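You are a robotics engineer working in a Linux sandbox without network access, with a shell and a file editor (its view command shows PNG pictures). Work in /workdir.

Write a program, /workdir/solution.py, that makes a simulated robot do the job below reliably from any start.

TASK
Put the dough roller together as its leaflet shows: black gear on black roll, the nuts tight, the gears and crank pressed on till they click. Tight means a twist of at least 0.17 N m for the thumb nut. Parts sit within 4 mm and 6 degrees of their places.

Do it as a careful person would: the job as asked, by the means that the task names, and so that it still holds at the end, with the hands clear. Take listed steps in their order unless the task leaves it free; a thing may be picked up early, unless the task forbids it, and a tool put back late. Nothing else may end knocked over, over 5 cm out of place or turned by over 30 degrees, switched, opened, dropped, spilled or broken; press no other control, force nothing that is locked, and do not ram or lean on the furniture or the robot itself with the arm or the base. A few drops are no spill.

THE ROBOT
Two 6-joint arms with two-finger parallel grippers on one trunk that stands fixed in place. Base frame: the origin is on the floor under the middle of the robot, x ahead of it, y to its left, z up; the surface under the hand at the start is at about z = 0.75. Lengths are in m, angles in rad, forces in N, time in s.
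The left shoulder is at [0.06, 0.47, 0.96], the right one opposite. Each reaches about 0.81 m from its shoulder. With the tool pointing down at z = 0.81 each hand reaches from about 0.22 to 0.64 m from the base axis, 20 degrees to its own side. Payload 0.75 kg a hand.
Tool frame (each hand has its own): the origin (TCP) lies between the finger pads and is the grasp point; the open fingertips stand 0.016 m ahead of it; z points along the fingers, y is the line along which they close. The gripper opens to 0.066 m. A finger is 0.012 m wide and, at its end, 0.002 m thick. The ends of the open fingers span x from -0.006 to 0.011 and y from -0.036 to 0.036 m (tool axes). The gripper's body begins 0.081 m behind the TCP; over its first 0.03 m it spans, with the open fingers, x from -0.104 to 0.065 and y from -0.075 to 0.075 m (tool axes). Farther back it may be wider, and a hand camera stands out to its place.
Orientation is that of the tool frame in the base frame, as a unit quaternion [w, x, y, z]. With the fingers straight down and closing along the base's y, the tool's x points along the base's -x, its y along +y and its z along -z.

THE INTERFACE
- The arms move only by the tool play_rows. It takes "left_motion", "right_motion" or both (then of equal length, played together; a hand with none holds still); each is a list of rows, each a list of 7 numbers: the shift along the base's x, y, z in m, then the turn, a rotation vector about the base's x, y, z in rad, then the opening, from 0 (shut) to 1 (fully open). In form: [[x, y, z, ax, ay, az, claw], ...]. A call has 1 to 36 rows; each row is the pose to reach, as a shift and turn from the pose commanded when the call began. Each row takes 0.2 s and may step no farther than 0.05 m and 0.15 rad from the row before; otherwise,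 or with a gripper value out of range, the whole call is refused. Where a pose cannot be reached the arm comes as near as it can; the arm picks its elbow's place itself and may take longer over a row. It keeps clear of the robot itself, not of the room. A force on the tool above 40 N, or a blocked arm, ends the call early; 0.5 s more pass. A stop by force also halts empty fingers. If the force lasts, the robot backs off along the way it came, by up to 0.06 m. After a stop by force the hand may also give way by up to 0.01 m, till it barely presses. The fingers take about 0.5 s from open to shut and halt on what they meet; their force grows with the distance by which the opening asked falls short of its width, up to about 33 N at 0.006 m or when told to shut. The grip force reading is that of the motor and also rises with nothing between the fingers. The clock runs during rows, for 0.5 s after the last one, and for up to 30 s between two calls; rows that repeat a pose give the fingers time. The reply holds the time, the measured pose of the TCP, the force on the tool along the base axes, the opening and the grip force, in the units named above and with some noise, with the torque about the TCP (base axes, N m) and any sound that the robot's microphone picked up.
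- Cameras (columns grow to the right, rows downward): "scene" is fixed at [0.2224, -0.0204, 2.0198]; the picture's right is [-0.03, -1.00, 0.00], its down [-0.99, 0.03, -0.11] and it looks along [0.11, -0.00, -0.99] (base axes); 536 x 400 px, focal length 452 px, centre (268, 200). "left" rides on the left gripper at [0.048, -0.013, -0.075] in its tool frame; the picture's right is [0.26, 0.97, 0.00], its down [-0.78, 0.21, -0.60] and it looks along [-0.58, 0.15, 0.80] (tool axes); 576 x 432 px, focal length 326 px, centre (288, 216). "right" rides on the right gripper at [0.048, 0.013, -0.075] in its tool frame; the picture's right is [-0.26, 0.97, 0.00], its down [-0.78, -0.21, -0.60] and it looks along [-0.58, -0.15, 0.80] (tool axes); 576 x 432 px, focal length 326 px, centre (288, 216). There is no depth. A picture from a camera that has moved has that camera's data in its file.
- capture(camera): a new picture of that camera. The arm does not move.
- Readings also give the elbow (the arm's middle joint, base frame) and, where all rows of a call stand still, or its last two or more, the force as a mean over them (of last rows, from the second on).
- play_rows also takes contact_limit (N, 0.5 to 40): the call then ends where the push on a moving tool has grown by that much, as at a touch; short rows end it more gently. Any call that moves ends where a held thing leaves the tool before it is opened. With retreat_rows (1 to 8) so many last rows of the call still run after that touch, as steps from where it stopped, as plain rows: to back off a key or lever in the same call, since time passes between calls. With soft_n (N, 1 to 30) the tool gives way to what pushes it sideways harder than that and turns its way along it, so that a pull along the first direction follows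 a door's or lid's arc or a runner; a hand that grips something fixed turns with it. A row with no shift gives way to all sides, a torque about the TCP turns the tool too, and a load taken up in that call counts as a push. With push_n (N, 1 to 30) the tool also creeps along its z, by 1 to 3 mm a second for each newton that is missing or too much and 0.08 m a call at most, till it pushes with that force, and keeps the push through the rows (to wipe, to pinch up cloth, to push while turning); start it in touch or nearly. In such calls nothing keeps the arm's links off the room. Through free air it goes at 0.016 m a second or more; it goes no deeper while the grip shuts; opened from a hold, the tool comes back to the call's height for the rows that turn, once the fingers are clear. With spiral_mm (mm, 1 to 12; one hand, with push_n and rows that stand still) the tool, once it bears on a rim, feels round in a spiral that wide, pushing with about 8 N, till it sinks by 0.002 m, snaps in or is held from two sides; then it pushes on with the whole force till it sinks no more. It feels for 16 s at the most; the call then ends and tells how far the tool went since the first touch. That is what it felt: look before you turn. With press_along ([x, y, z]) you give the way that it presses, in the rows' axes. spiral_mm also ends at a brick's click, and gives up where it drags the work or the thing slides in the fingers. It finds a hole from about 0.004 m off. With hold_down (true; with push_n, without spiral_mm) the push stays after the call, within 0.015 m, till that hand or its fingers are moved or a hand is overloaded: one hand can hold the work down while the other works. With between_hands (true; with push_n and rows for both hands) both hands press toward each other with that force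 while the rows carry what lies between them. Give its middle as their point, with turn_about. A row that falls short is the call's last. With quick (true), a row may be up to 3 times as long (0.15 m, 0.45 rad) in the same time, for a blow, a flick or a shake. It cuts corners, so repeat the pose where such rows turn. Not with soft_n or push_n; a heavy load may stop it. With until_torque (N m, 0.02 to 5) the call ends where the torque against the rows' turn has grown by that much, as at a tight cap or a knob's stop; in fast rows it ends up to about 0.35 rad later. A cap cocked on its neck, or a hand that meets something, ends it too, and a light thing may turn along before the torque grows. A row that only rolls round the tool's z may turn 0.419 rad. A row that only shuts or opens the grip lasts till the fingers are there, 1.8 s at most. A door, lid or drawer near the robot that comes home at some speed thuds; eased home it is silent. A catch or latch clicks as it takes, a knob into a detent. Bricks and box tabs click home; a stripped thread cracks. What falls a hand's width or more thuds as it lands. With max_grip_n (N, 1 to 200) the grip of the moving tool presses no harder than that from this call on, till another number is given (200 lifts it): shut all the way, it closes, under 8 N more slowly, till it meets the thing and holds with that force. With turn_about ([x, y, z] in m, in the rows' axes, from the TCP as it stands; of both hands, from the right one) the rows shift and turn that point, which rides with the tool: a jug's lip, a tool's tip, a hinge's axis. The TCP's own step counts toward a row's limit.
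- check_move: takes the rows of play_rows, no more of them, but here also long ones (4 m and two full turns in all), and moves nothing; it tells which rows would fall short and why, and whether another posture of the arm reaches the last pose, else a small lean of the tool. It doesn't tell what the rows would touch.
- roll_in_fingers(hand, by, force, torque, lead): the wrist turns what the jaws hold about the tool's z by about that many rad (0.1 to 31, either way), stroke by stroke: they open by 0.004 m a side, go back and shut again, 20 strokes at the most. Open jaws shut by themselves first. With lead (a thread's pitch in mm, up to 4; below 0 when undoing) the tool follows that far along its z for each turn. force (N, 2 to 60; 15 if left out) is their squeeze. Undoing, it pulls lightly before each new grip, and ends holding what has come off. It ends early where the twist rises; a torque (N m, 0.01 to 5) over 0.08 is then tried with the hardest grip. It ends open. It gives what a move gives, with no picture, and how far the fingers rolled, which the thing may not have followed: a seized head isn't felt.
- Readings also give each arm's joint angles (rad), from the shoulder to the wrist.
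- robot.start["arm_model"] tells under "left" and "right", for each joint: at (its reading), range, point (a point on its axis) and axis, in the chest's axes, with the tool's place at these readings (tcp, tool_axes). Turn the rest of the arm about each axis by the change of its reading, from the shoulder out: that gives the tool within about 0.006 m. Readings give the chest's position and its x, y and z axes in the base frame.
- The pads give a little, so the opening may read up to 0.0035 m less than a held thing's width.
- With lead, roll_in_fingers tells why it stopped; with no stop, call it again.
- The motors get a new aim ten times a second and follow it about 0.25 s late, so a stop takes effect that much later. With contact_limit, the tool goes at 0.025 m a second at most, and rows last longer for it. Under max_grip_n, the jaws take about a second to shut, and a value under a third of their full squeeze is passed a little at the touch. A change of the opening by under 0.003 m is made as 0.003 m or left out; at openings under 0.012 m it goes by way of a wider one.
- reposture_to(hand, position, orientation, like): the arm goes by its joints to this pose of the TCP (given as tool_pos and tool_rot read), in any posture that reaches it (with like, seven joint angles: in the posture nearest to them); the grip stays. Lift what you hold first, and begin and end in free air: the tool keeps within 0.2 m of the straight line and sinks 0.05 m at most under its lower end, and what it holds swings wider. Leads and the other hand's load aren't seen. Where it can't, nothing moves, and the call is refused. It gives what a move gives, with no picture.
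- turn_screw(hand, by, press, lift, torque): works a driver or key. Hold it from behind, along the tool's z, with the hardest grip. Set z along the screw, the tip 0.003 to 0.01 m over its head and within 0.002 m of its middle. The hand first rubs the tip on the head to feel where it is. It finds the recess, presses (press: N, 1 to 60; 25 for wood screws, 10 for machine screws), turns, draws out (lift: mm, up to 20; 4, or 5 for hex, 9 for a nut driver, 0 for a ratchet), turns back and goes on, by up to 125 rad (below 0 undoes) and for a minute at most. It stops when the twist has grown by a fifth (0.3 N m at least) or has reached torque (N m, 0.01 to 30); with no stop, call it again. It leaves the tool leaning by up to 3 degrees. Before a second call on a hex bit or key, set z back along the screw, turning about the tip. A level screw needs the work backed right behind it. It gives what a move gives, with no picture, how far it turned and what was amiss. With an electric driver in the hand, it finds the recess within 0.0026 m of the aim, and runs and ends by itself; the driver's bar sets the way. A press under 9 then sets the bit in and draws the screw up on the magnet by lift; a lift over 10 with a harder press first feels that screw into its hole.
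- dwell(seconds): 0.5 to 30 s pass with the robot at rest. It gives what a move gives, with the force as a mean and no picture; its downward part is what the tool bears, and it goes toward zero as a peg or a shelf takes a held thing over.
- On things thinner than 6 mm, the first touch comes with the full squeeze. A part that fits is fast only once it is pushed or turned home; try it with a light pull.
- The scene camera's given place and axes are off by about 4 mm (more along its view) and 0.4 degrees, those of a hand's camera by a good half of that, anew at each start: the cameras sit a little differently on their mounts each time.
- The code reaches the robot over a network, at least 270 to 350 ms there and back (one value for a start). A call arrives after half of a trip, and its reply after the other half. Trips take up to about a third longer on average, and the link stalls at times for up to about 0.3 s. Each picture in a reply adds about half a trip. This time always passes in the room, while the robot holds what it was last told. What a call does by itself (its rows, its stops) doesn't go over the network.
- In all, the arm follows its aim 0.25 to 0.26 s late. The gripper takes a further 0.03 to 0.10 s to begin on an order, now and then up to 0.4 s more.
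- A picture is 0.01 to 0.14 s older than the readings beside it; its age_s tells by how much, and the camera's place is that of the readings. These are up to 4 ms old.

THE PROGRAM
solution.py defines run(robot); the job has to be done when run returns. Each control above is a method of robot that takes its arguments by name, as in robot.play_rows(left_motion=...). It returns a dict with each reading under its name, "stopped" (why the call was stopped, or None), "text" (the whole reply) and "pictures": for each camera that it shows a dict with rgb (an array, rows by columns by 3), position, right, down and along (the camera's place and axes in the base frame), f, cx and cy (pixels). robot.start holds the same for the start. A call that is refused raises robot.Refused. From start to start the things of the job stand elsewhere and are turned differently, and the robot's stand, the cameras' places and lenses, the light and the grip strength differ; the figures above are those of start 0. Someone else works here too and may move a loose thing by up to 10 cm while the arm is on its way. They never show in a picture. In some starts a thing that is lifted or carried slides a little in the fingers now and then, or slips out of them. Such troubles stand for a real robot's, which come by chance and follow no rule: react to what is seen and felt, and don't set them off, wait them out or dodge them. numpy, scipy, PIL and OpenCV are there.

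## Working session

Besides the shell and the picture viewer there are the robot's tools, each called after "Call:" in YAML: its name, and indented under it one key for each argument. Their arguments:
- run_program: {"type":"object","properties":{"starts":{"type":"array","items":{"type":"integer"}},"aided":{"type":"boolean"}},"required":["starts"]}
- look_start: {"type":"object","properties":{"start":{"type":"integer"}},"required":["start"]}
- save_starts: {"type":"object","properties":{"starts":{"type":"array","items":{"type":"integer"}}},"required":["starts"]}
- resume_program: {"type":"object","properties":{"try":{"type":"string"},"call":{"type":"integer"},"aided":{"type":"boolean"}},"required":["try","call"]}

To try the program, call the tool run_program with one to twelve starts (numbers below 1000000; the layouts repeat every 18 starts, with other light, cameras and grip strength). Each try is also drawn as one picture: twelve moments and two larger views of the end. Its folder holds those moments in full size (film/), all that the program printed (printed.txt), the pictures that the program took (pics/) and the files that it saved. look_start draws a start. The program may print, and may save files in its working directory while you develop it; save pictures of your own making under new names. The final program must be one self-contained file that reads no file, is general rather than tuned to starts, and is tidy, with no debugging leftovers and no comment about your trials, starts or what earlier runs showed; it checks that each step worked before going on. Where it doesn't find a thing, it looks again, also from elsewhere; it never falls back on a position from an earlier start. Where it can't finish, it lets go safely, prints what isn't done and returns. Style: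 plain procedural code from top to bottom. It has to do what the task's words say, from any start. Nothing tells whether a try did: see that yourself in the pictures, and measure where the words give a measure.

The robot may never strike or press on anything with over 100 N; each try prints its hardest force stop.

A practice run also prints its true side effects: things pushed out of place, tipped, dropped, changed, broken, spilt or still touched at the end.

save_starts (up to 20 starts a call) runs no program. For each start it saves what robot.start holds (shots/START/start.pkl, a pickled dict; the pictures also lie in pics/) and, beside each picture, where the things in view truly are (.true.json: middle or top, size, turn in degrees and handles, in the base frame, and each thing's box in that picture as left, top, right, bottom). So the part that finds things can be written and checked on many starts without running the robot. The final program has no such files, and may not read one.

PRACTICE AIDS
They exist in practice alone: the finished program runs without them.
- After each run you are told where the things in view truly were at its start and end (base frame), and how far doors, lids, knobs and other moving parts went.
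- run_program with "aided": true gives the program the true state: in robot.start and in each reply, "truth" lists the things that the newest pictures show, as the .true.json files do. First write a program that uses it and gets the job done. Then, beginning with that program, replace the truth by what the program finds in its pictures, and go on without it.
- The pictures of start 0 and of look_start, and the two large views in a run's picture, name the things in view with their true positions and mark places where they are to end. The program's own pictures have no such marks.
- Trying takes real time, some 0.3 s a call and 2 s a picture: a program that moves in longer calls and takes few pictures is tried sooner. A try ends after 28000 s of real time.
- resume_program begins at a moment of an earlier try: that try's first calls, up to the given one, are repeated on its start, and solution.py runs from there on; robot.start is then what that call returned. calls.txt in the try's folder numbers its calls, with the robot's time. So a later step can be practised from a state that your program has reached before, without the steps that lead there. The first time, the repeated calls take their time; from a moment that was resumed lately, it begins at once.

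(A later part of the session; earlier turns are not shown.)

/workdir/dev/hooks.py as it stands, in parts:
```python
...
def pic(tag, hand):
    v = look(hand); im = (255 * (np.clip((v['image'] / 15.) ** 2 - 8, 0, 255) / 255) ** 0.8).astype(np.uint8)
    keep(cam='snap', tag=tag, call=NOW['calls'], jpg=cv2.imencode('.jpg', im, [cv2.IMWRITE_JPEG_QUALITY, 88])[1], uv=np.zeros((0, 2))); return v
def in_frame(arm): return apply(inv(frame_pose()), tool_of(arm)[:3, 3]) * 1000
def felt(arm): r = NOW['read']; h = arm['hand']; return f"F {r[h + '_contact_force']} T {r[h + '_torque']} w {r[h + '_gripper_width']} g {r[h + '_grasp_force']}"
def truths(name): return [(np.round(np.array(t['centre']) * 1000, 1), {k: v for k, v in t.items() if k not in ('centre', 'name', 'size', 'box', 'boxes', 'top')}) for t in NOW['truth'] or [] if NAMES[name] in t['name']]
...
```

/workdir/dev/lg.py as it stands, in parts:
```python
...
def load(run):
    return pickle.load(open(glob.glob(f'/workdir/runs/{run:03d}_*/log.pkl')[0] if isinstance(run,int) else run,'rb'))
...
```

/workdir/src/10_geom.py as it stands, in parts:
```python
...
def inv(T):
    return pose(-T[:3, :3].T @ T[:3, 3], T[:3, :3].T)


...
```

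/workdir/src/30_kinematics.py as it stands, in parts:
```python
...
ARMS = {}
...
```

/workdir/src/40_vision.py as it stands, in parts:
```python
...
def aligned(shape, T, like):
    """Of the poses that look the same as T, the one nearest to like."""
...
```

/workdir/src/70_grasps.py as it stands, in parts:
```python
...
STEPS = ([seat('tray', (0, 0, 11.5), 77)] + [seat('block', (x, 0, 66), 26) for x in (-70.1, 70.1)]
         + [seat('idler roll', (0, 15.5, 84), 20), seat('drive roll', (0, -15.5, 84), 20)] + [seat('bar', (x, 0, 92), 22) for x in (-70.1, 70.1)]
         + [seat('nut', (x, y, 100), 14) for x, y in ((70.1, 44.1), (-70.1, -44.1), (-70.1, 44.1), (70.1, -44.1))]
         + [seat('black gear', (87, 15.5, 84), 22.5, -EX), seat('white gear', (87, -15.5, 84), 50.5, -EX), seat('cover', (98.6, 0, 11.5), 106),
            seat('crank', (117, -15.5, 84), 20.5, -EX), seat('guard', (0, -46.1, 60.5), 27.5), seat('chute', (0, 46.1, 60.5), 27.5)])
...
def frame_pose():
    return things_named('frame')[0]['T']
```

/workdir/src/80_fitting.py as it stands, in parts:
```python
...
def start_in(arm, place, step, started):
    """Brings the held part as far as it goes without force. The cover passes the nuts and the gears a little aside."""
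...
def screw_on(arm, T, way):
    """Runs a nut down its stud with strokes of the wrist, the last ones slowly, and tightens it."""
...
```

View /tmp/pc.png

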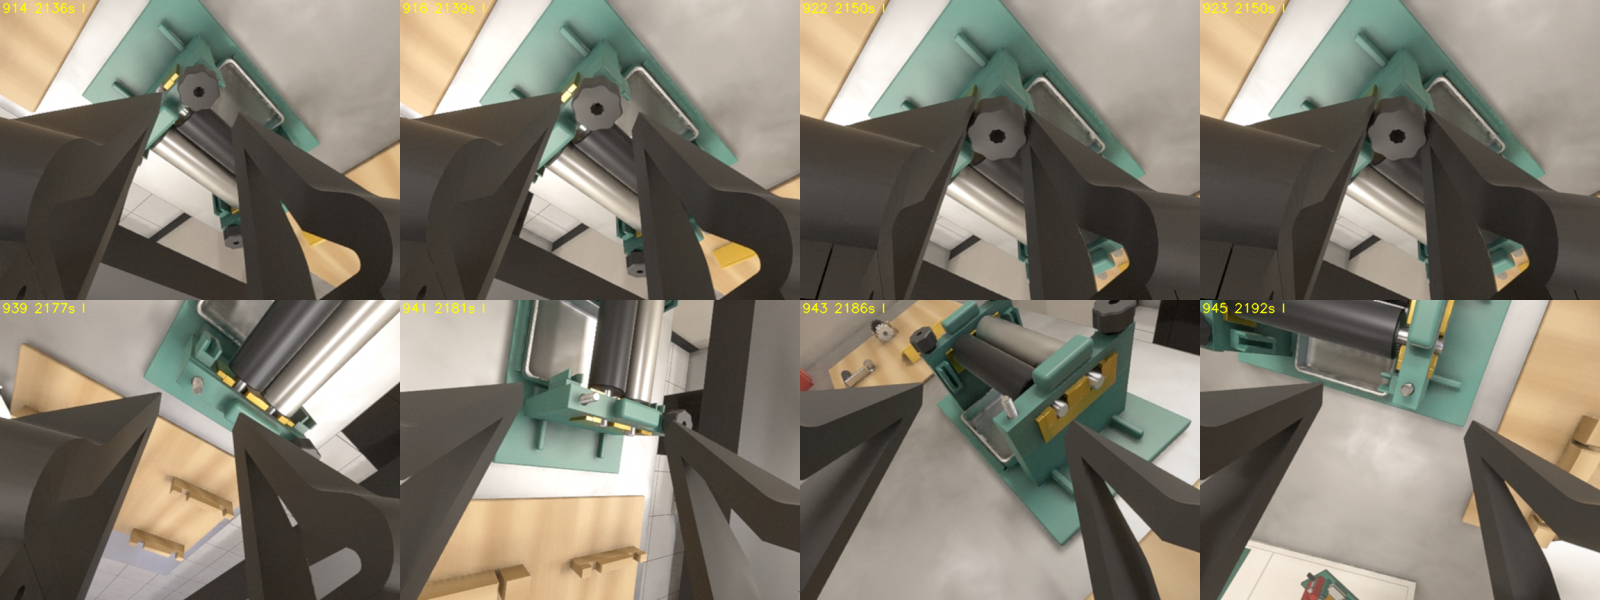

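```bash
cd /workdir; python3 - <<'E'
import pickle, numpy as np
f=open('/workdir/runs/043_start2002/log.pkl','rb')
L=[]
while True:
    try: L.append(pickle.load(f))
    except EOFError: break
print(len(L), set(l['cam'] for l in L))
for l in L:
    if 885<=l.get('call',0)<=946:
        print(l['call'], l['cam'], list(l.keys()))
        if l.get('truth'):
            for t in l['truth']:
                if 'nut' in str(t.get('name','')): print('    ',t['name'], t.get('middle') or t.get('top'), t.get('turn'))
E
cat dev/full.py | head -120
```

```text
949 {'scene', 'right', 'left', 'snap', 'state'}
887 right ['cam', 'pic', 'read', 'truth', 'state', 'call', 'where']
     thumb nut None None
     thumb nut None None
     thumb nut None None
     thumb nut None None
887 snap ['cam', 'tag', 'call', 'jpg', 'uv']
887 state ['cam', 'state', 'call', 'tag']
889 right ['cam', 'pic', 'read', 'truth', 'state', 'call', 'where']
     thumb nut None None
     thumb nut None None
     thumb nut None None
     thumb nut None None
889 snap ['cam', 'tag', 'call', 'jpg', 'uv']
889 snap ['cam', 'tag', 'call', 'jpg', 'uv']
895 right ['cam', 'pic', 'read', 'truth', 'state', 'call', 'where']
     thumb nut None None
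     thumb nut None None
     thumb nut None None
     thumb nut None None
895 snap ['cam', 'tag', 'call', 'jpg', 'uv']
895 snap ['cam', 'tag', 'call', 'jpg', 'uv']
901 right ['cam', 'pic', 'read', 'truth', 'state', 'call', 'where']
     thumb nut None None
     thumb nut None None
     thumb nut None None
     thumb nut None None
901 snap ['cam', 'tag', 'call', 'jpg', 'uv']
901 snap ['cam', 'tag', 'call', 'jpg', 'uv']
905 right ['cam', 'pic', 'read', 'truth', 'state', 'call', 'where']
     thumb nut None None
     thumb nut None None
     thumb nut None None
     thumb nut None None
907 right ['cam', 'pic', 'read', 'truth', 'state', 'call', 'where']
     thumb nut None None
     thumb nut None None
     thumb nut None None
     thumb nut None None
907 snap ['cam', 'tag', 'call', 'jpg', 'uv']
907 snap ['cam', 'tag', 'call', 'jpg', 'uv']
907 snap ['cam', 'tag', 'call', 'jpg', 'uv']
907 snap ['cam', 'tag', 'call', 'jpg', 'uv']
909 right ['cam', 'pic', 'read', 'truth', 'state', 'call', 'where']
     thumb nut None None
     thumb nut None None
     thumb nut None None
     thumb nut None None
911 right ['cam', 'pic', 'read', 'truth', 'state', 'call', 'where']
     thumb nut None None
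     thumb nut None None
     thumb nut None None
     thumb nut None None
911 snap ['cam', 'tag', 'call', 'jpg', 'uv']
911 snap ['cam', 'tag', 'call', 'jpg', 'uv']
911 snap ['cam', 'tag', 'call', 'jpg', 'uv']
911 snap ['cam', 'tag', 'call', 'jpg', 'uv']
911 snap ['cam', 'tag', 'call', 'jpg', 'uv']
911 snap ['cam', 'tag', 'call', 'jpg', 'uv']
911 snap ['cam', 'tag', 'call', 'jpg', 'uv']
911 state ['cam', 'state', 'call', 'tag']
914 left ['cam', 'pic', 'read', 'truth', 'state', 'call', 'where']
     thumb nut None None
     thumb nut None None
     thumb nut None None
     thumb nut None None
914 snap ['cam', 'tag', 'call', 'jpg', 'uv']
916 left ['cam', 'pic', 'read', 'truth', 'state', 'call', 'where']
     thumb nut None None
     thumb nut None None
     thumb nut None None
     thumb nut None None
916 snap ['cam', 'tag', 'call', 'jpg', 'uv']
922 left ['cam', 'pic', 'read', 'truth', 'state', 'call', 'where']
     thumb nut None None
     thumb nut None None
     thumb nut None None
922 snap ['cam', 'tag', 'call', 'jpg', 'uv']
922 state ['cam', 'state', 'call', 'tag']
923 left ['cam', 'pic', 'read', 'truth', 'state', 'call', 'where']
     thumb nut None None
     thumb nut None None
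     thumb nut None None
923 snap ['cam', 'tag', 'call', 'jpg', 'uv']
923 snap ['cam', 'tag', 'call', 'jpg', 'uv']
939 left ['cam', 'pic', 'read', 'truth', 'state', 'call', 'where']
     thumb nut None None
     thumb nut None None
     thumb nut None None
941 left ['cam', 'pic', 'read', 'truth', 'state', 'call', 'where']
     thumb nut None None
     thumb nut None None
     thumb nut None None
941 snap ['cam', 'tag', 'call', 'jpg', 'uv']
941 snap ['cam', 'tag', 'call', 'jpg', 'uv']
941 snap ['cam', 'tag', 'call', 'jpg', 'uv']
941 snap ['cam', 'tag', 'call', 'jpg', 'uv']
943 left ['cam', 'pic', 'read', 'truth', 'state', 'call', 'where']
     thumb nut None None
     thumb nut None None
     thumb nut None None
945 left ['cam', 'pic', 'read', 'truth', 'state', 'call', 'where']
     thumb nut None None
     thumb nut None None
     thumb nut None None
945 snap ['cam', 'tag', 'call', 'jpg', 'uv']
945 snap ['cam', 'tag', 'call', 'jpg', 'uv']
945 snap ['cam', 'tag', 'call', 'jpg', 'uv']
945 snap ['cam', 'tag', 'call', 'jpg', 'uv']
945 snap ['cam', 'tag', 'call', 'jpg', 'uv']
945 snap ['cam', 'tag', 'call', 'jpg', 'uv']
945 snap ['cam', 'tag', 'call', 'jpg', 'uv']
945 state ['cam', 'state', 'call', 'tag']
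def experiment(robot):
    if 'BLOB' not in globals(): get_ready()
    for name in dict.fromkeys(step['name'] for step in STEPS):
        steps = [step for step in STEPS if step['name'] == name]
        if not keep_trying(lambda: work_on([step for step in steps if not step['done']]), lambda: all(step['done'] for step in steps) or NOW['clock'] > 4700, 14 + 3 * len(steps)):
            note('GIVEN UP', name)
            if name in ('block', 'idler roll', 'drive roll', 'bar') or any(arm['held'] for arm in ARMS.values()): break
    for arm in ARMS.values(): park(arm)
    print('not done', [step['name'] for step in STEPS if not step['done']], round(NOW['clock']))
```

```bash
cd /workdir; cat build.sh; ls dev; cat dev/00*.py 2>/dev/null | head -150
```

```text
#!/bin/bash
# ./build.sh [dev script]  -> solution.py
cd /workdir; if [ -n "$1" ]; then cat src/*.py dev/hooks.py "$@" > solution.py; else cat src/*.py | grep -v '#dev$' > solution.py; fi; python3 -m py_compile solution.py && wc -l solution.py
a1.py
a2.py
a3.py
a4.py
a5.py
a6.py
a7.py
base0.py
boards.pkl
c1.py
cal0.pkl
cal1.pkl
cal2.pkl
cal3.pkl
cal4.pkl
cal5.pkl
cal6.pkl
cal7.pkl
cal8.pkl
dr1.py
e1.py
ed.py
en.py
f1.pkl
f1.py
f2.py
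f3.pkl
f3.py
f4.py
f5.pkl
f5.py
full.py
g1.py
g2.py
g3.py
g4.py
g5.py
h1.py
h2.py
h3.py
h4.py
hooks.py
ids.py
ik1.py
ik2.py
ik3.py
j1.py
j2.py
j3.py
j4.py
j5.py
j6.py
j7.py
j8.py
k0.py
k1.py
k2.py
k3.py
k4.py
k5.py
k6.py
k7.py
kin.py
leaf.py
lg.py
lib.py
lint.py
mfit.py
mock.py
mont.py
n9.py
p0.py
p1.py
p2.py
p3.py
p4.py
p5.py
p6.py
p7.pkl
p7.py
p8.py
pc.py
plot.py
probe.py
r1.py
r2.py
res.sh
s1.py
sim.py
smoke.py
sn.py
st.py
sv.py
t1.py
t19.py
t2.py
t20.py
t21.py
t22.py
t23.py
t3.py
t4.py
t5.py
t6.py
t7.py
t8.py
t9.py
things0.pkl
things1.pkl
things2.pkl
things3.pkl
things4.pkl
things5.pkl
things6.pkl
things7.pkl
things8.pkl
tr.sh
tw.sh
u1.py
u2.py
u3.py
u4.py
u5.py
ve.py
w1.py
w10.py
w11.py
w12.py
w2.py
w3.py
w4.py
w5.py
w6.py
w7.py
w8.py
w9.py
x1.py
x2.py
x3.py
x4.py
x5.py
x6.py
x9.py
y1.py
y2.py
y3.py
y4.py
y5.py
y6.py
y7.py
y8.py
z1.py
z2.py
z3.py
z4.py
z5.py
z6.py
```

```bash
cd /workdir; cat src/60_moving.py
```

```text
# ---------------------------------------------------------------- moving the arms
# The joints sag under load and stick within a band of friction. Each move aims past its goal by both, and ends with the
# aim back in the middle of the band, so that the arm stays put. What is still missing is learnt as it goes.

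SAG = np.array([0, 3.5, 2.2, 12.6, 3.9, 3.4]) * 1e-3
BAND = np.array([2.6, 11, 4, 2.3, 2.6, 2.2]) * 1e-3
BAND_PER_LOAD = np.array([0, 1.23, 0.72, 0.6, 1.5, 0]) * 1e-3
GIVE = np.array([6.4, 3.5, 2.2, 14, 7.4, 75]) * 1e-3
LINK = dict(robot=None, knocked=False)
SOUNDS = []


class Setback(Exception):
    """Something did not go as planned; the step is to be tried again."""


class Refusal(Setback):
    """The robot did not accept a call, and nothing has moved."""


# A fit to a useless picture or a search that finds nothing may break down, which is a setback like any other.
TROUBLES = (Setback, ValueError, IndexError)


def call(control, **arguments):
    try:
        reply = getattr(LINK['robot'], control)(**arguments)
    except LINK['robot'].Refused as refusal:
        raise Refusal(f'{control} was refused: {refusal}')
    take_readings(reply)
    LINK['knocked'] |= any(word in (reply['stopped'] or '') for word in ('force on the tool', 'blocked'))
    SOUNDS.extend(line for line in reply['text'].split('heard:')[1:])
    return reply


def look(camera):
    return make_view(camera, LINK['robot'].capture(camera=camera)['pictures'][camera])


def tool_of(arm):
    return tool_pose(arm, arm['q'])


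def resting_aim(arm, q):
    return q - SAG * gravity_load(arm, q) + arm['trim'].mean(0)


def reposture(arm, aim):
    """Sends the arm by its joints, which also makes its commanded pose known. Returns whether it agreed to go."""
    T = chain(arm, aim)[0]
    x, y, z, w = Rotation.from_matrix(T[:3, :3]).as_quat().tolist()
    try:
        reply = call('reposture_to', hand=arm['hand'], position=T[:3, 3].tolist(), orientation=[w, x, y, z], like=np.insert(aim, 2, 0).tolist())
    except Refusal:
        return False
    arm['aim'] = None if reply['stopped'] else aim
    if reply['stopped']:
        raise Setback(f"stopped: {reply['stopped']}")
    return True


def take_aim(arm):
    """Makes sure that the arm's commanded pose is known; failing all else, it is taken to be where the arm rests."""
    if arm['aim'] is None and not reposture(arm, resting_aim(arm, arm['q'])):
        arm['aim'] = resting_aim(arm, arm['q'])


def play(aims, **options):
    """Plays lists of joint aims, one list of equal length for each hand that is to move."""
    for hand in aims:
        take_aim(ARMS[hand])
    hands = list(aims)
    both = np.stack([np.vstack([ARMS[hand]['aim'], aims[hand]]) for hand in hands], 1)
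    flanges = np.stack([chain(ARMS[hand], both[:, k])[0] for k, hand in enumerate(hands)], 1)
    rows = []
    for k in range(1, len(both)):
        steps = np.array([difference(a, b) for a, b in zip(flanges[k], flanges[k - 1])])
        pieces = int(max(norm(steps[:, :3]).max() / 0.045, norm(steps[:, 3:]).max() / 0.14)) + 1
        rows += list(np.linspace(both[k - 1], both[k], pieces + 1)[1:])
    for first in range(0, len(rows), 36):
        motions, part = {}, np.array(rows[first:first + 36])
        for k, hand in enumerate(hands):
            arm = ARMS[hand]
            origin = chain(arm, arm['aim'])[0]
            motions[hand + '_motion'] = [difference(T, origin).tolist() + [arm['claw']] for T in chain(arm, part[:, k])[0]]
        reply = call('play_rows', **motions, **options)
        cut_short = reply['stopped'] or 'short' in reply['text']
        for k, hand in enumerate(hands):
            ARMS[hand]['aim'] = None if cut_short else part[-1, k]
        if cut_short:
            break
    return reply


def friction_band(arm, q):
    return BAND + BAND_PER_LOAD * np.abs(gravity_load(arm, q))


def aims_along(arm, qs, hold=2, rest=True):
    """The aims that take the joints through these angles, and the way that each joint goes last."""
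    qs = np.reshape(qs, (-1, 6))
    steps = np.diff(np.vstack([arm['q'], qs]), axis=0)
    ways = np.clip(steps * np.sqrt(len(qs)) / 0.0008, -1, 1)
    band = friction_band(arm, qs) + (arm['trim'][1] - arm['trim'][0]) / 2
    aims = resting_aim(arm, qs) + 0.9 * ways * band
    return np.vstack([aims] + [aims[-1]] * hold + [resting_aim(arm, qs[-1])] * rest), ways[-1]


def follow(arm, qs, learning=0.0, hold=2, force=np.zeros(3), **options):
    """Moves through some postures, one a row, bearing with a force on what the tool meets.
    A stretched arm lands by chance, so little is learnt from it."""
    aims, ways = aims_along(arm, qs, hold)
    reply = play({arm['hand']: aims + GIVE * (force @ jacobian(arm, arm['q'], tool_of(arm)[:3, 3])[:3])}, **options)
    if reply['stopped']:
        raise Setback(f"stopped: {reply['stopped']}")
    missing = np.clip(np.reshape(qs, (-1, 6))[-1] - arm['q'], -0.008, 0.008) * np.interp(arm['q'][2], (0.55, 0.8), (0.1, 1))
    arm['trim'] = np.clip(arm['trim'] + learning * missing * np.array([np.clip(-ways, 0, 1), np.clip(ways, 0, 1)]) ** 2, -0.02, 0.02)
    return reply


def nearest_posture(arm, tool, like):
    """The posture for a tool pose. A pose that lies just too far is reached with the tool leaning a little."""
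    leaning = np.r_[0, 0, 0, unit(np.cross(tool[:3, 2], tool[:3, 3] - arm['shoulder']))]
    for lean in np.arange(0, 0.12, 0.004):
        options = postures(arm, nudged(tool, lean * leaning))[0]
        distances = np.where(options[:, 2] > 0.33, np.abs(options - like).max(1), 9)
        if distances.min() < 0.9:
            return options[distances.argmin()]
    raise Setback('out of reach')


def straight(arm, tool, step, start=None):
    """Postures along the straight way to a tool pose."""
    q = arm['q'] if start is None else start
    origin = tool_pose(arm, q)
    change, qs = difference(tool, origin), []
    count = int(max(norm(change[:3]), 0.15 * norm(change[3:])) / step) + 1
    for share in np.arange(1, count + 1) / count:
        q = nearest_posture(arm, nudged(origin, change * share), q)
        qs.append(q)
    return np.array(qs)


def miss(arm, tool):
    gap = difference(tool, tool_of(arm))
    return max(norm(gap[:3]), 0.08 * norm(gap[3:]))


def glide(arm, tool, step=0.012, within=None):
    """Moves the tool straight through free air and, if asked, corrects till it is within so much of the pose."""
    follow(arm, straight(arm, tool, step), 0.3)
    for _ in range(4):
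        if within is None or miss(arm, tool) < within:
            break
        follow(arm, straight(arm, tool, step), 0.5)


def line_up(arm, tool, point, way, size, within=0.4 * MM):
    """Corrects the tool's pose so that a point riding on it lies true across the way. The light joints, which step more
    finely than the shoulder and the elbow, do it alone where they can."""
    along = np.outer(way, way)
    weights = np.block([[np.eye(3) - 0.8 * along, 0 * along], [0 * along, size * (0.35 * np.eye(3) + 0.65 * along)]])
    for attempt in range(8):
        now = tool_of(arm)
        gap = weights @ lever(now[:3, 3], point) @ difference(tool, now)
        if norm(gap) < within * (1 + 0.1 * attempt):
            break
        for joints in ([0, 3, 4, 5], range(6)):
            J, step = (weights @ jacobian(arm, arm['q'], point))[:, joints], np.zeros(6)
            step[joints] = np.linalg.solve(J.T @ J + 1e-4 * np.eye(len(joints)), J.T @ gap)
            if norm(gap - J @ step[joints]) < 0.8 * within:
                break
        follow(arm, arm['q'] + step, 0.4)
    note('  line_up', attempt, round(norm(gap) * 1000, 2))  #dev


def run_along(arm, corners):
    """Plays a way between postures in rows, with a gentle start and end. Returns whether the arm got there."""
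    qs = np.vstack([joint_line(a, b, 0.02)[1:] for a, b in zip([arm['q']] + corners, corners)])
    tools = chain(arm, np.vstack([arm['q'], qs]))[0]
    lengths = np.maximum.reduce([norm(np.diff(tools[:, :3, 3], axis=0)) / 0.036, np.abs(np.diff(np.vstack([arm['q'], qs]), axis=0)).max(1) / 0.14,
                                 np.linalg.norm(np.diff(tools[:, :3, :3], axis=0), axis=(1, 2)) / 0.18])
    progress = np.cumsum(lengths / np.clip(np.minimum(np.cumsum(lengths), np.cumsum(lengths[::-1])[::-1]) / 2 + 0.3, 0, 1))
    qs = qs[np.unique(np.r_[np.searchsorted(progress, np.arange(1, progress[-1])), len(qs) - 1])]
    stretched = np.abs(qs[:, 4]) < 0.2
    for part in np.split(np.arange(len(qs)), np.flatnonzero(np.diff(stretched)) + 1):
        last = qs[min(part[-1] + stretched[part[0]], len(qs) - 1)]
        if not (stretched[part[0]] and reposture(arm, resting_aim(arm, last))):
            if 'would meet' in follow(arm, np.vstack([qs[part[:-1]], last]), hold=1)['text']:
                raise Setback('the way leads too near the robot itself')
        if np.abs(arm['q'] - last).max() > 0.06:
            return False
    return True


def travel(arm, goal):
    """Takes the arm through free air to a posture: in rows or, where they fall short, by its joints."""
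    arm['trim'] *= 0.7
    for in_rows in (True, False):
        corners = route(arm, goal, max(arm['width'], arm['claw'] * OPEN))
        if corners is None:
            raise Setback('no free way')
        if in_rows and run_along(arm, corners):
            return
    for a, b in zip([arm['q']] + corners, corners):
        if not all(reposture(arm, resting_aim(arm, q)) for q in joint_line(a, b, 0.5)[1:]):
            raise Setback('the arm finds no way')


def spin(arm, angle, step=0.41, **options):
    """Rolls the tool about its own z with the last joint alone."""
    take_aim(arm)
    axis = chain(arm, arm['aim'])[0][:3, 2]
    rows = [[0, 0, 0] + (axis * a).tolist() + [arm['claw']] for a in np.linspace(0, angle, int(abs(angle) / step) + 2)[1:]]
    reply = call('play_rows', **{arm['hand'] + '_motion': rows}, **options)
    arm['aim'] = None if reply['stopped'] or 'short' in reply['text'] else arm['aim'] + np.eye(6)[5] * angle * arm['side']
    return reply


def set_fingers(arm, width, rows=1, **options):
    arm['claw'] = float(np.clip(width / OPEN, 0, 1))
    take_aim(arm)
    return play({arm['hand']: [arm['aim']] * rows}, **options)


def parking_posture(arm):
    return postures(arm, pose((0.24, -0.44 * arm['side'], 1.1), np.diag([-1.0, 1, -1])))[0, 0]


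def park(arm):
    if not arm['held'] and np.abs(arm['q'] - parking_posture(arm)).max() > 0.2:
        travel(arm, parking_posture(arm))
```

```bash
cd /workdir; cat dev/res.sh; cat dev/hooks.py; cat dev/st.py
```

```text
#!/bin/bash
# res.sh RUN START CALL script... : build with the state saved at that call
cd /workdir; python3 - "$1" "$2" "$3" > /tmp/blob.py <<'P'
import sys,pickle,zlib,base64;sys.path.insert(0,'dev');from sn import stream
L=[l for l in stream(*sys.argv[1:3]) if 'state' in l and l.get('call')==int(sys.argv[3])]
print('BLOB=%r'%base64.b64encode(zlib.compress(pickle.dumps(dict(call=L[-1]['call'],state=L[-1]['state'])))))
P
shift 3; ./build.sh /tmp/blob.py "$@"


# ======== dev hooks
import pickle, time, traceback, sys
np.set_printoptions(precision=2, suppress=True, linewidth=170)
LOGF = open('log.pkl', 'wb'); TR = open('trace.txt', 'w', buffering=1); NOW = dict(clock=0, calls=0, pics=0, read=None, truth=None)
def note(*a): print(f"[{NOW['calls']} {NOW['clock']:.0f}s cpu{time.process_time():.0f} p{NOW['pics']}]", *a, file=TR)
def keep(**d): pickle.dump(d, LOGF); LOGF.flush()
def state():
    return dict(arms={h: {k: v for k, v in a.items() if k not in ('held', 'sample view')} for h, a in ARMS.items()}, scene=SCENE_CALIBRATION.copy(), table=dict(TABLE), casts=dict(CASTS),
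                things=[dict({k: v for k, v in t.items() if k not in ('shape', 'views', 'taken from')}, name=t['shape']['name']) for t in THINGS], held={h: [t is a['held'] for t in THINGS] for h, a in ARMS.items()},
                steps=[next((k for k, t in enumerate(THINGS) if t is step['thing']), None) for step in STEPS], done=[step['done'] for step in STEPS])
class Spy:
    def __init__(s, r): s.r = r; s.Refused = r.Refused; s.start = r.start; NOW['read'] = r.start
    def __getattr__(s, name):
        def f(**kw):
            NOW['calls'] += 1
            try: r = getattr(s.r, name)(**kw)
            except s.Refused as e: NOW['calls'] -= 1; note('REFUSED', name, e, kw.get('like'), ARMS[kw['hand']]['q'] if 'hand' in kw else ''); raise
            if r.get('truth'): NOW['truth'] = r['truth']
            if name == 'capture':
                p = dict(r['pictures'][kw['camera']]); p['rgb'] = cv2.imencode('.png', p['rgb'])[1]
                keep(cam=kw['camera'], pic=p, read={k: v for k, v in NOW['read'].items() if k not in ('pictures', 'arm_model', 'truth')}, truth=r.get('truth'), state=state(), call=NOW['calls'], where=[f.name for f in traceback.extract_stack()[-7:-1]])
                NOW['pics'] += 1
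            else:
                NOW['read'] = r; NOW['clock'] = r['clock']
                extra = [l for l in r['text'].split('\n') if not l.startswith(('left_', 'right_', 'clock', 'chest', 'left joints allow', 'right joints allow', 'stops so far')) and l.strip()]
                if r['stopped'] or extra or name not in ('play_rows', 'reposture_to'): note(name, r['stopped'], ' | '.join(extra)[:400])
                NOW['extra'] = extra
            return r
        return f
def begin(robot):
    LINK['robot'] = r = Spy(robot)
    if 'BLOB' in globals():
        import base64, zlib
        s = pickle.loads(zlib.decompress(base64.b64decode(BLOB))); NOW['calls'] = s['call']; s = s['state']
        start = r.dwell(seconds=0.5); set_up_arms(dict(start, pictures={h: r.capture(camera=h)['pictures'][h] for h in ('left', 'right')}))
        SCENE_CALIBRATION[:] = s['scene']; TABLE.update(s['table']); CASTS.update(s['casts'])
        for t in s['things']: THINGS.append(dict(t, shape=KINDS[t['name']], views=[]))
        for h, a in ARMS.items():
            a.update(s['arms'][h]); a['aim'] = None
            a['held'] = next((t for t, k in zip(THINGS, s['held'][h]) if k), None)
        take_readings(start)
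        for h, a in ARMS.items():
            w = a['width']; a['width'] = OPEN; a['sample view'] = dict(look(h), image=None); a['width'] = w
        for step, k in zip(STEPS, s.get('steps', [])): step['thing'] = None if k is None else THINGS[k]
        for step, k in zip(STEPS, s.get('done', [])): step['done'] = k
    else: set_up_arms(robot.start)
def run(robot):
    begin(robot)
    try: experiment(robot)
    except BaseException: note(traceback.format_exc()); print('EXC', traceback.format_exc().split('\n')[-2][:150])
    keep(cam='state', state=state())
NAMES={'frame':'roller frame','tray':'flour catcher','guard':'finger guard','chute':'feed chute','block':'bearing block','bar':'clamp bar','cover':'gear cover','nut':'thumb nut','white gear':'white roll gear','black gear':'black roll gear','drive roll':'drive roll','idler roll':'idler roll','crank':'crank'}
TRUTH = {}; SNAPS = []
def truth_of(name, c):
    tt = [t for t in (NOW['truth'] or []) if NAMES[name] in t['name']]
    return min(tt, key=lambda t: norm(c - t['centre'])) if tt else None
def truth_error(shape, T):
    c = apply(T, shape['middle']); t = truth_of(shape['name'], c)
    return f"at {np.round(c * 1000)} up {T[2, :3]}" + (f" err {np.round((c - t['centre']) * 1000)} tilt {t.get('tilt')}" if t else '')
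def truth_seat(step):
    f = truth_of('frame', np.zeros(3)); c = apply(frame_pose() @ step['T'], KINDS[step['name']]['middle']); t = truth_of(step['name'], c)
    if not (f and t): return None
    F = pose(np.array(f['centre']) * (1, 1, 0) + 0.75 * EZ, frame_pose()[:3, :3])
    return np.round((apply(inv(F), t['centre']) - apply(step['T'], KINDS[step['name']]['middle'])) * 1000, 1), t.get('tilt'), t.get('turn')
def snap(tag, views, shape, seen, others=()):
    for view, T in zip(views, seen):
        im = (255 * (np.clip((view['image'] / 15.) ** 2 - 8, 0, 255) / 255) ** 0.8).astype(np.uint8)
        idx = edges_in_view(view, shape, T, others)[0]
        keep(cam='snap', tag=tag + ' ' + shape['name'], call=NOW['calls'], jpg=cv2.imencode('.jpg', im, [cv2.IMWRITE_JPEG_QUALITY, 88])[1], uv=project(view, apply(T, shape['edge'][idx]))[0].astype(np.float32))
def pic(tag, hand):
    v = look(hand); im = (255 * (np.clip((v['image'] / 15.) ** 2 - 8, 0, 255) / 255) ** 0.8).astype(np.uint8)
    keep(cam='snap', tag=tag, call=NOW['calls'], jpg=cv2.imencode('.jpg', im, [cv2.IMWRITE_JPEG_QUALITY, 88])[1], uv=np.zeros((0, 2))); return v
def in_frame(arm): return apply(inv(frame_pose()), tool_of(arm)[:3, 3]) * 1000
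def felt(arm): r = NOW['read']; h = arm['hand']; return f"F {r[h + '_contact_force']} T {r[h + '_torque']} w {r[h + '_gripper_width']} g {r[h + '_grasp_force']}"
def truths(name): return [(np.round(np.array(t['centre']) * 1000, 1), {k: v for k, v in t.items() if k not in ('centre', 'name', 'size', 'box', 'boxes', 'top')}) for t in NOW['truth'] or [] if NAMES[name] in t['name']]
FORCE_SECOND = []
def where(arm, T, way):
    P = tool_of(arm) @ arm['held']['in hand']; d = difference(inv(frame_pose()) @ P, inv(frame_pose()) @ T) * 1000
    return '(%.1f %.1f %.1f)' % tuple(d[:3])
def trouble(): e = sys.exc_info()[1]; return str(e) if isinstance(e, Setback) else 'ERROR ' + traceback.format_exc()
import re,glob,sys,collections
D=collections.defaultdict(list)
for f in sorted(sum([glob.glob(f'/workdir/runs/{int(r):03d}_start*/trace.txt') for r in sys.argv[1:]],[])):
    last=[]
    for l in open(f):
        if '  seat ' in l: last.append(l)
        m=re.search(r'STEP (.*) (done|NOT DONE)',l)
        if m:
            if last:
                x=last[-1];q=re.search(r'seat (\S+) (\S+)',x);t=re.search(r'truth \(array\(\[(.*?)\]\), (\d+)',x)
                tr=[float(v) for v in t.group(1).split(',')] if t else None
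                bad=tr and (abs(tr[2])>4 or int(t.group(2))>6)
                D[m.group(1)].append(f"{q.group(1)}/{q.group(2)}"+('' if m.group(2)=='done' else 'N')+('!' if bad else '')+('?' if not t else '')+('+' if len(last)>1 else ''))
            last=[]
for k,v in D.items():print(k,' '.join(sorted(v)))
```

```bash
cd /workdir; cat > dev/n20.py <<'E'
def experiment(robot):
    arm = ARMS['left']; thing = arm['held']; step = next(s for s in STEPS if s['thing'] is thing)
    place = aligned(thing['shape'], step['T'], inv(frame_pose()) @ thing['T'])
    T, way = start_in(arm, place, step, True)
    global call
    plain = call
    def spy(control, **kw):
        r = plain(control, **kw)
        if NOW['calls'] < 990:
            pic('x', 'left')
            print(NOW['calls'], in_frame(arm), felt(arm), round(arm['width']*1000,1), round(arm['q'][5],2), [t for t in truths('nut') if t[0][1] > 30 and t[0][0] > 400 or t[0][2] < 850])
        return r
    call = spy
    print(screw_on(arm, T, way))
E
dev/res.sh 43 2002 922 dev/n20.py
```

```text
3146 solution.py
```

Call:
resume_program:
  try: "043_start2002"
  call: 922
  aided: true

```text
start 2002: the program ran to its end; ended at 2334 s after 131 calls; force stops 0; side effects: ro nut is still touched; picture: runs/044_start2002/film.png
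truly, at the start (base frame, m): roller frame middle [0.467, -0.006, 0.807], turned -85.0 degrees; flour catcher middle [0.518, -0.23, 0.767], turned -166.0 degrees; finger guard middle [0.31, -0.059, 0.752], turned 117.0 degrees; feed chute middle [0.607, 0.282, 0.774], turned 127.0 degrees; bearing block middle [0.35, -0.205, 0.77], turned -16.0 degrees; clamp bar middle [0.309, -0.516, 0.768], turned -108.0 degrees; bearing block middle [0.734, -0.387, 0.763], turned 29.0 degrees; clamp bar middle [0.375, -0.4, 0.768], turned -90.0 degrees; drive roll middle [0.303, 0.274, 0.779], turned -180.0 degrees; idler roll middle [0.365, 0.289, 0.779], turned -180.0 degrees; gear cover middle [0.685, -0.594, 0.806], turned -176.0 degrees; thumb nut middle [0.516, -0.458, 0.766], turned -58.0 degrees; thumb nut middle [0.393, -0.609, 0.758], turned 147.0 degrees; thumb nut middle [0.293, -0.257, 0.766], turned -89.0 degrees; thumb nut middle [0.28, -0.645, 0.758], turned -167.0 degrees; white roll gear middle [0.445, -0.46, 0.775], turned 180.0 degrees
truly, at the end (base frame, m): roller frame middle [0.401, -0.001, 0.807], turned -91.0 degrees; flour catcher middle [0.404, -0.003, 0.771], turned -91.0 degrees; finger guard middle [0.403, -0.306, 0.76], turned 0.0 degrees; feed chute middle [0.607, 0.282, 0.773], turned 127.0 degrees; bearing block middle [0.4, -0.071, 0.829], turned -91.0 degrees; clamp bar middle [0.403, 0.069, 0.852], turned 89.0 degrees; bearing block middle [0.403, 0.069, 0.829], turned 89.0 degrees; clamp bar middle [0.401, -0.071, 0.852], turned 89.0 degrees; drive roll middle [0.386, -0.026, 0.834], turned -1.0 degrees; idler roll middle [0.417, -0.015, 0.834], turned -1.0 degrees; gear cover middle [0.685, -0.594, 0.806], turned -176.0 degrees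; thumb nut middle [0.444, -0.072, 0.858], turned 159.0 degrees; thumb nut middle [0.356, -0.071, 0.858], turned 53.0 degrees; thumb nut middle [0.359, 0.069, 0.858], turned 120.0 degrees; thumb nut middle [0.447, 0.068, 0.858], turned -78.0 degrees; white roll gear middle [0.449, -0.459, 0.775], turned -169.0 degrees
6.18] F [2.1, -1.5, 0.0] T [0.29, 0.08, 0.01] w 0.0237 g 31.5 23.7 -2.27 [(array([447.,  68., 864.]), {'yaw': 7.0, 'tilt': 0, 'foot_top_z': [0.855, 0.872]})]
966 [-70.28  44.21 126.18] F [1.5, -2.2, -0.4] T [0.24, 0.06, 0.05] w 0.0237 g 31.8 23.7 -2.33 [(array([447.,  68., 864.]), {'yaw': 3.0, 'tilt': 0, 'foot_top_z': [0.855, 0.872]})]
968 [-70.31  44.15 126.18] F [1.8, -3.4, 0.1] T [0.29, 0.04, 0.05] w 0.0237 g 32.2 23.7 -2.39 [(array([447.,  68., 864.]), {'yaw': 0.0, 'tilt': 0, 'foot_top_z': [0.855, 0.872]})]
970 [-69.93  44.44 126.14] F [1.8, -2.6, -0.2] T [0.11, 0.05, -0.01] w 0.0318 g 0.0 31.8 -2.4 [(array([447.,  68., 864.]), {'yaw': 0.0, 'tilt': 0, 'foot_top_z': [0.855, 0.872]})]
972 [-69.41  44.02 128.43] F [-0.2, 0.5, 0.0] T [-0.01, 0.02, -0.04] w 0.0318 g 0.0 31.8 2.69 [(array([447.,  68., 864.]), {'yaw': 0.0, 'tilt': 0, 'foot_top_z': [0.855, 0.872]})]
974 [-69.89  44.1  128.55] F [-3.5, 2.9, -0.2] T [-0.05, -0.16, 0.03] w 0.0226 g 12.7 22.6 2.7 [(array([447.,  68., 864.]), {'yaw': 0.0, 'tilt': 0, 'foot_top_z': [0.855, 0.872]})]
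976 [-70.46  44.53 127.72] F [-2.9, 3.5, -0.9] T [0.09, 0.0, 0.04] w 0.0226 g 13.0 22.6 -2.08 [(array([447.,  68., 863.]), {'yaw': 85.0, 'tilt': 0, 'foot_top_z': [0.854, 0.871]})]
978 [-70.39  44.61 127.69] F [-1.1, 1.7, 0.3] T [0.24, 0.04, 0.04] w 0.0222 g 32.1 22.2 -2.09 [(array([447.,  68., 863.]), {'yaw': 84.0, 'tilt': 0, 'foot_top_z': [0.854, 0.871]})]
980 [-70.46  44.61 127.72] F [1.2, -1.3, 4.0] T [0.33, 0.04, 0.03] w 0.0222 g 31.9 22.2 -2.15 [(array([447.,  68., 863.]), {'yaw': 80.0, 'tilt': 0, 'foot_top_z': [0.854, 0.871]})]
982 [-70.36  44.68 127.69] F [2.1, -2.5, 1.9] T [0.31, 0.01, 0.02] w 0.0222 g 31.2 22.2 -2.21 [(array([447.,  68., 863.]), {'yaw': 77.0, 'tilt': 0, 'foot_top_z': [0.854, 0.871]})]
984 [-70.32  44.52 127.58] F [1.5, -2.7, 1.8] T [0.22, 0.02, 0.07] w 0.0222 g 32.1 22.2 -2.27 [(array([447.,  68., 863.]), {'yaw': 73.0, 'tilt': 0, 'foot_top_z': [0.854, 0.871]})]
986 [-70.27  44.51 127.58] F [1.9, -1.9, 1.8] T [0.25, 0.05, 0.04] w 0.0222 g 31.4 22.2 -2.33 [(array([447.,  68., 863.]), {'yaw': 70.0, 'tilt': 0, 'foot_top_z': [0.854, 0.871]})]
988 [-70.18  44.67 127.57] F [1.3, -1.7, 4.2] T [0.3, -0.01, 0.01] w 0.0222 g 31.7 22.2 -2.39 [(array([447.,  68., 863.]), {'yaw': 67.0, 'tilt': 0, 'foot_top_z': [0.854, 0.871]})]
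990 [-70.33  44.51 127.63] F [0.3, -1.6, 0.3] T [0.03, 0.04, -0.04] w 0.0322 g 0.1 32.2 -2.39 [(array([447.,  68., 863.]), {'yaw': 67.0, 'tilt': 0, 'foot_top_z': [0.854, 0.871]})]
True
```

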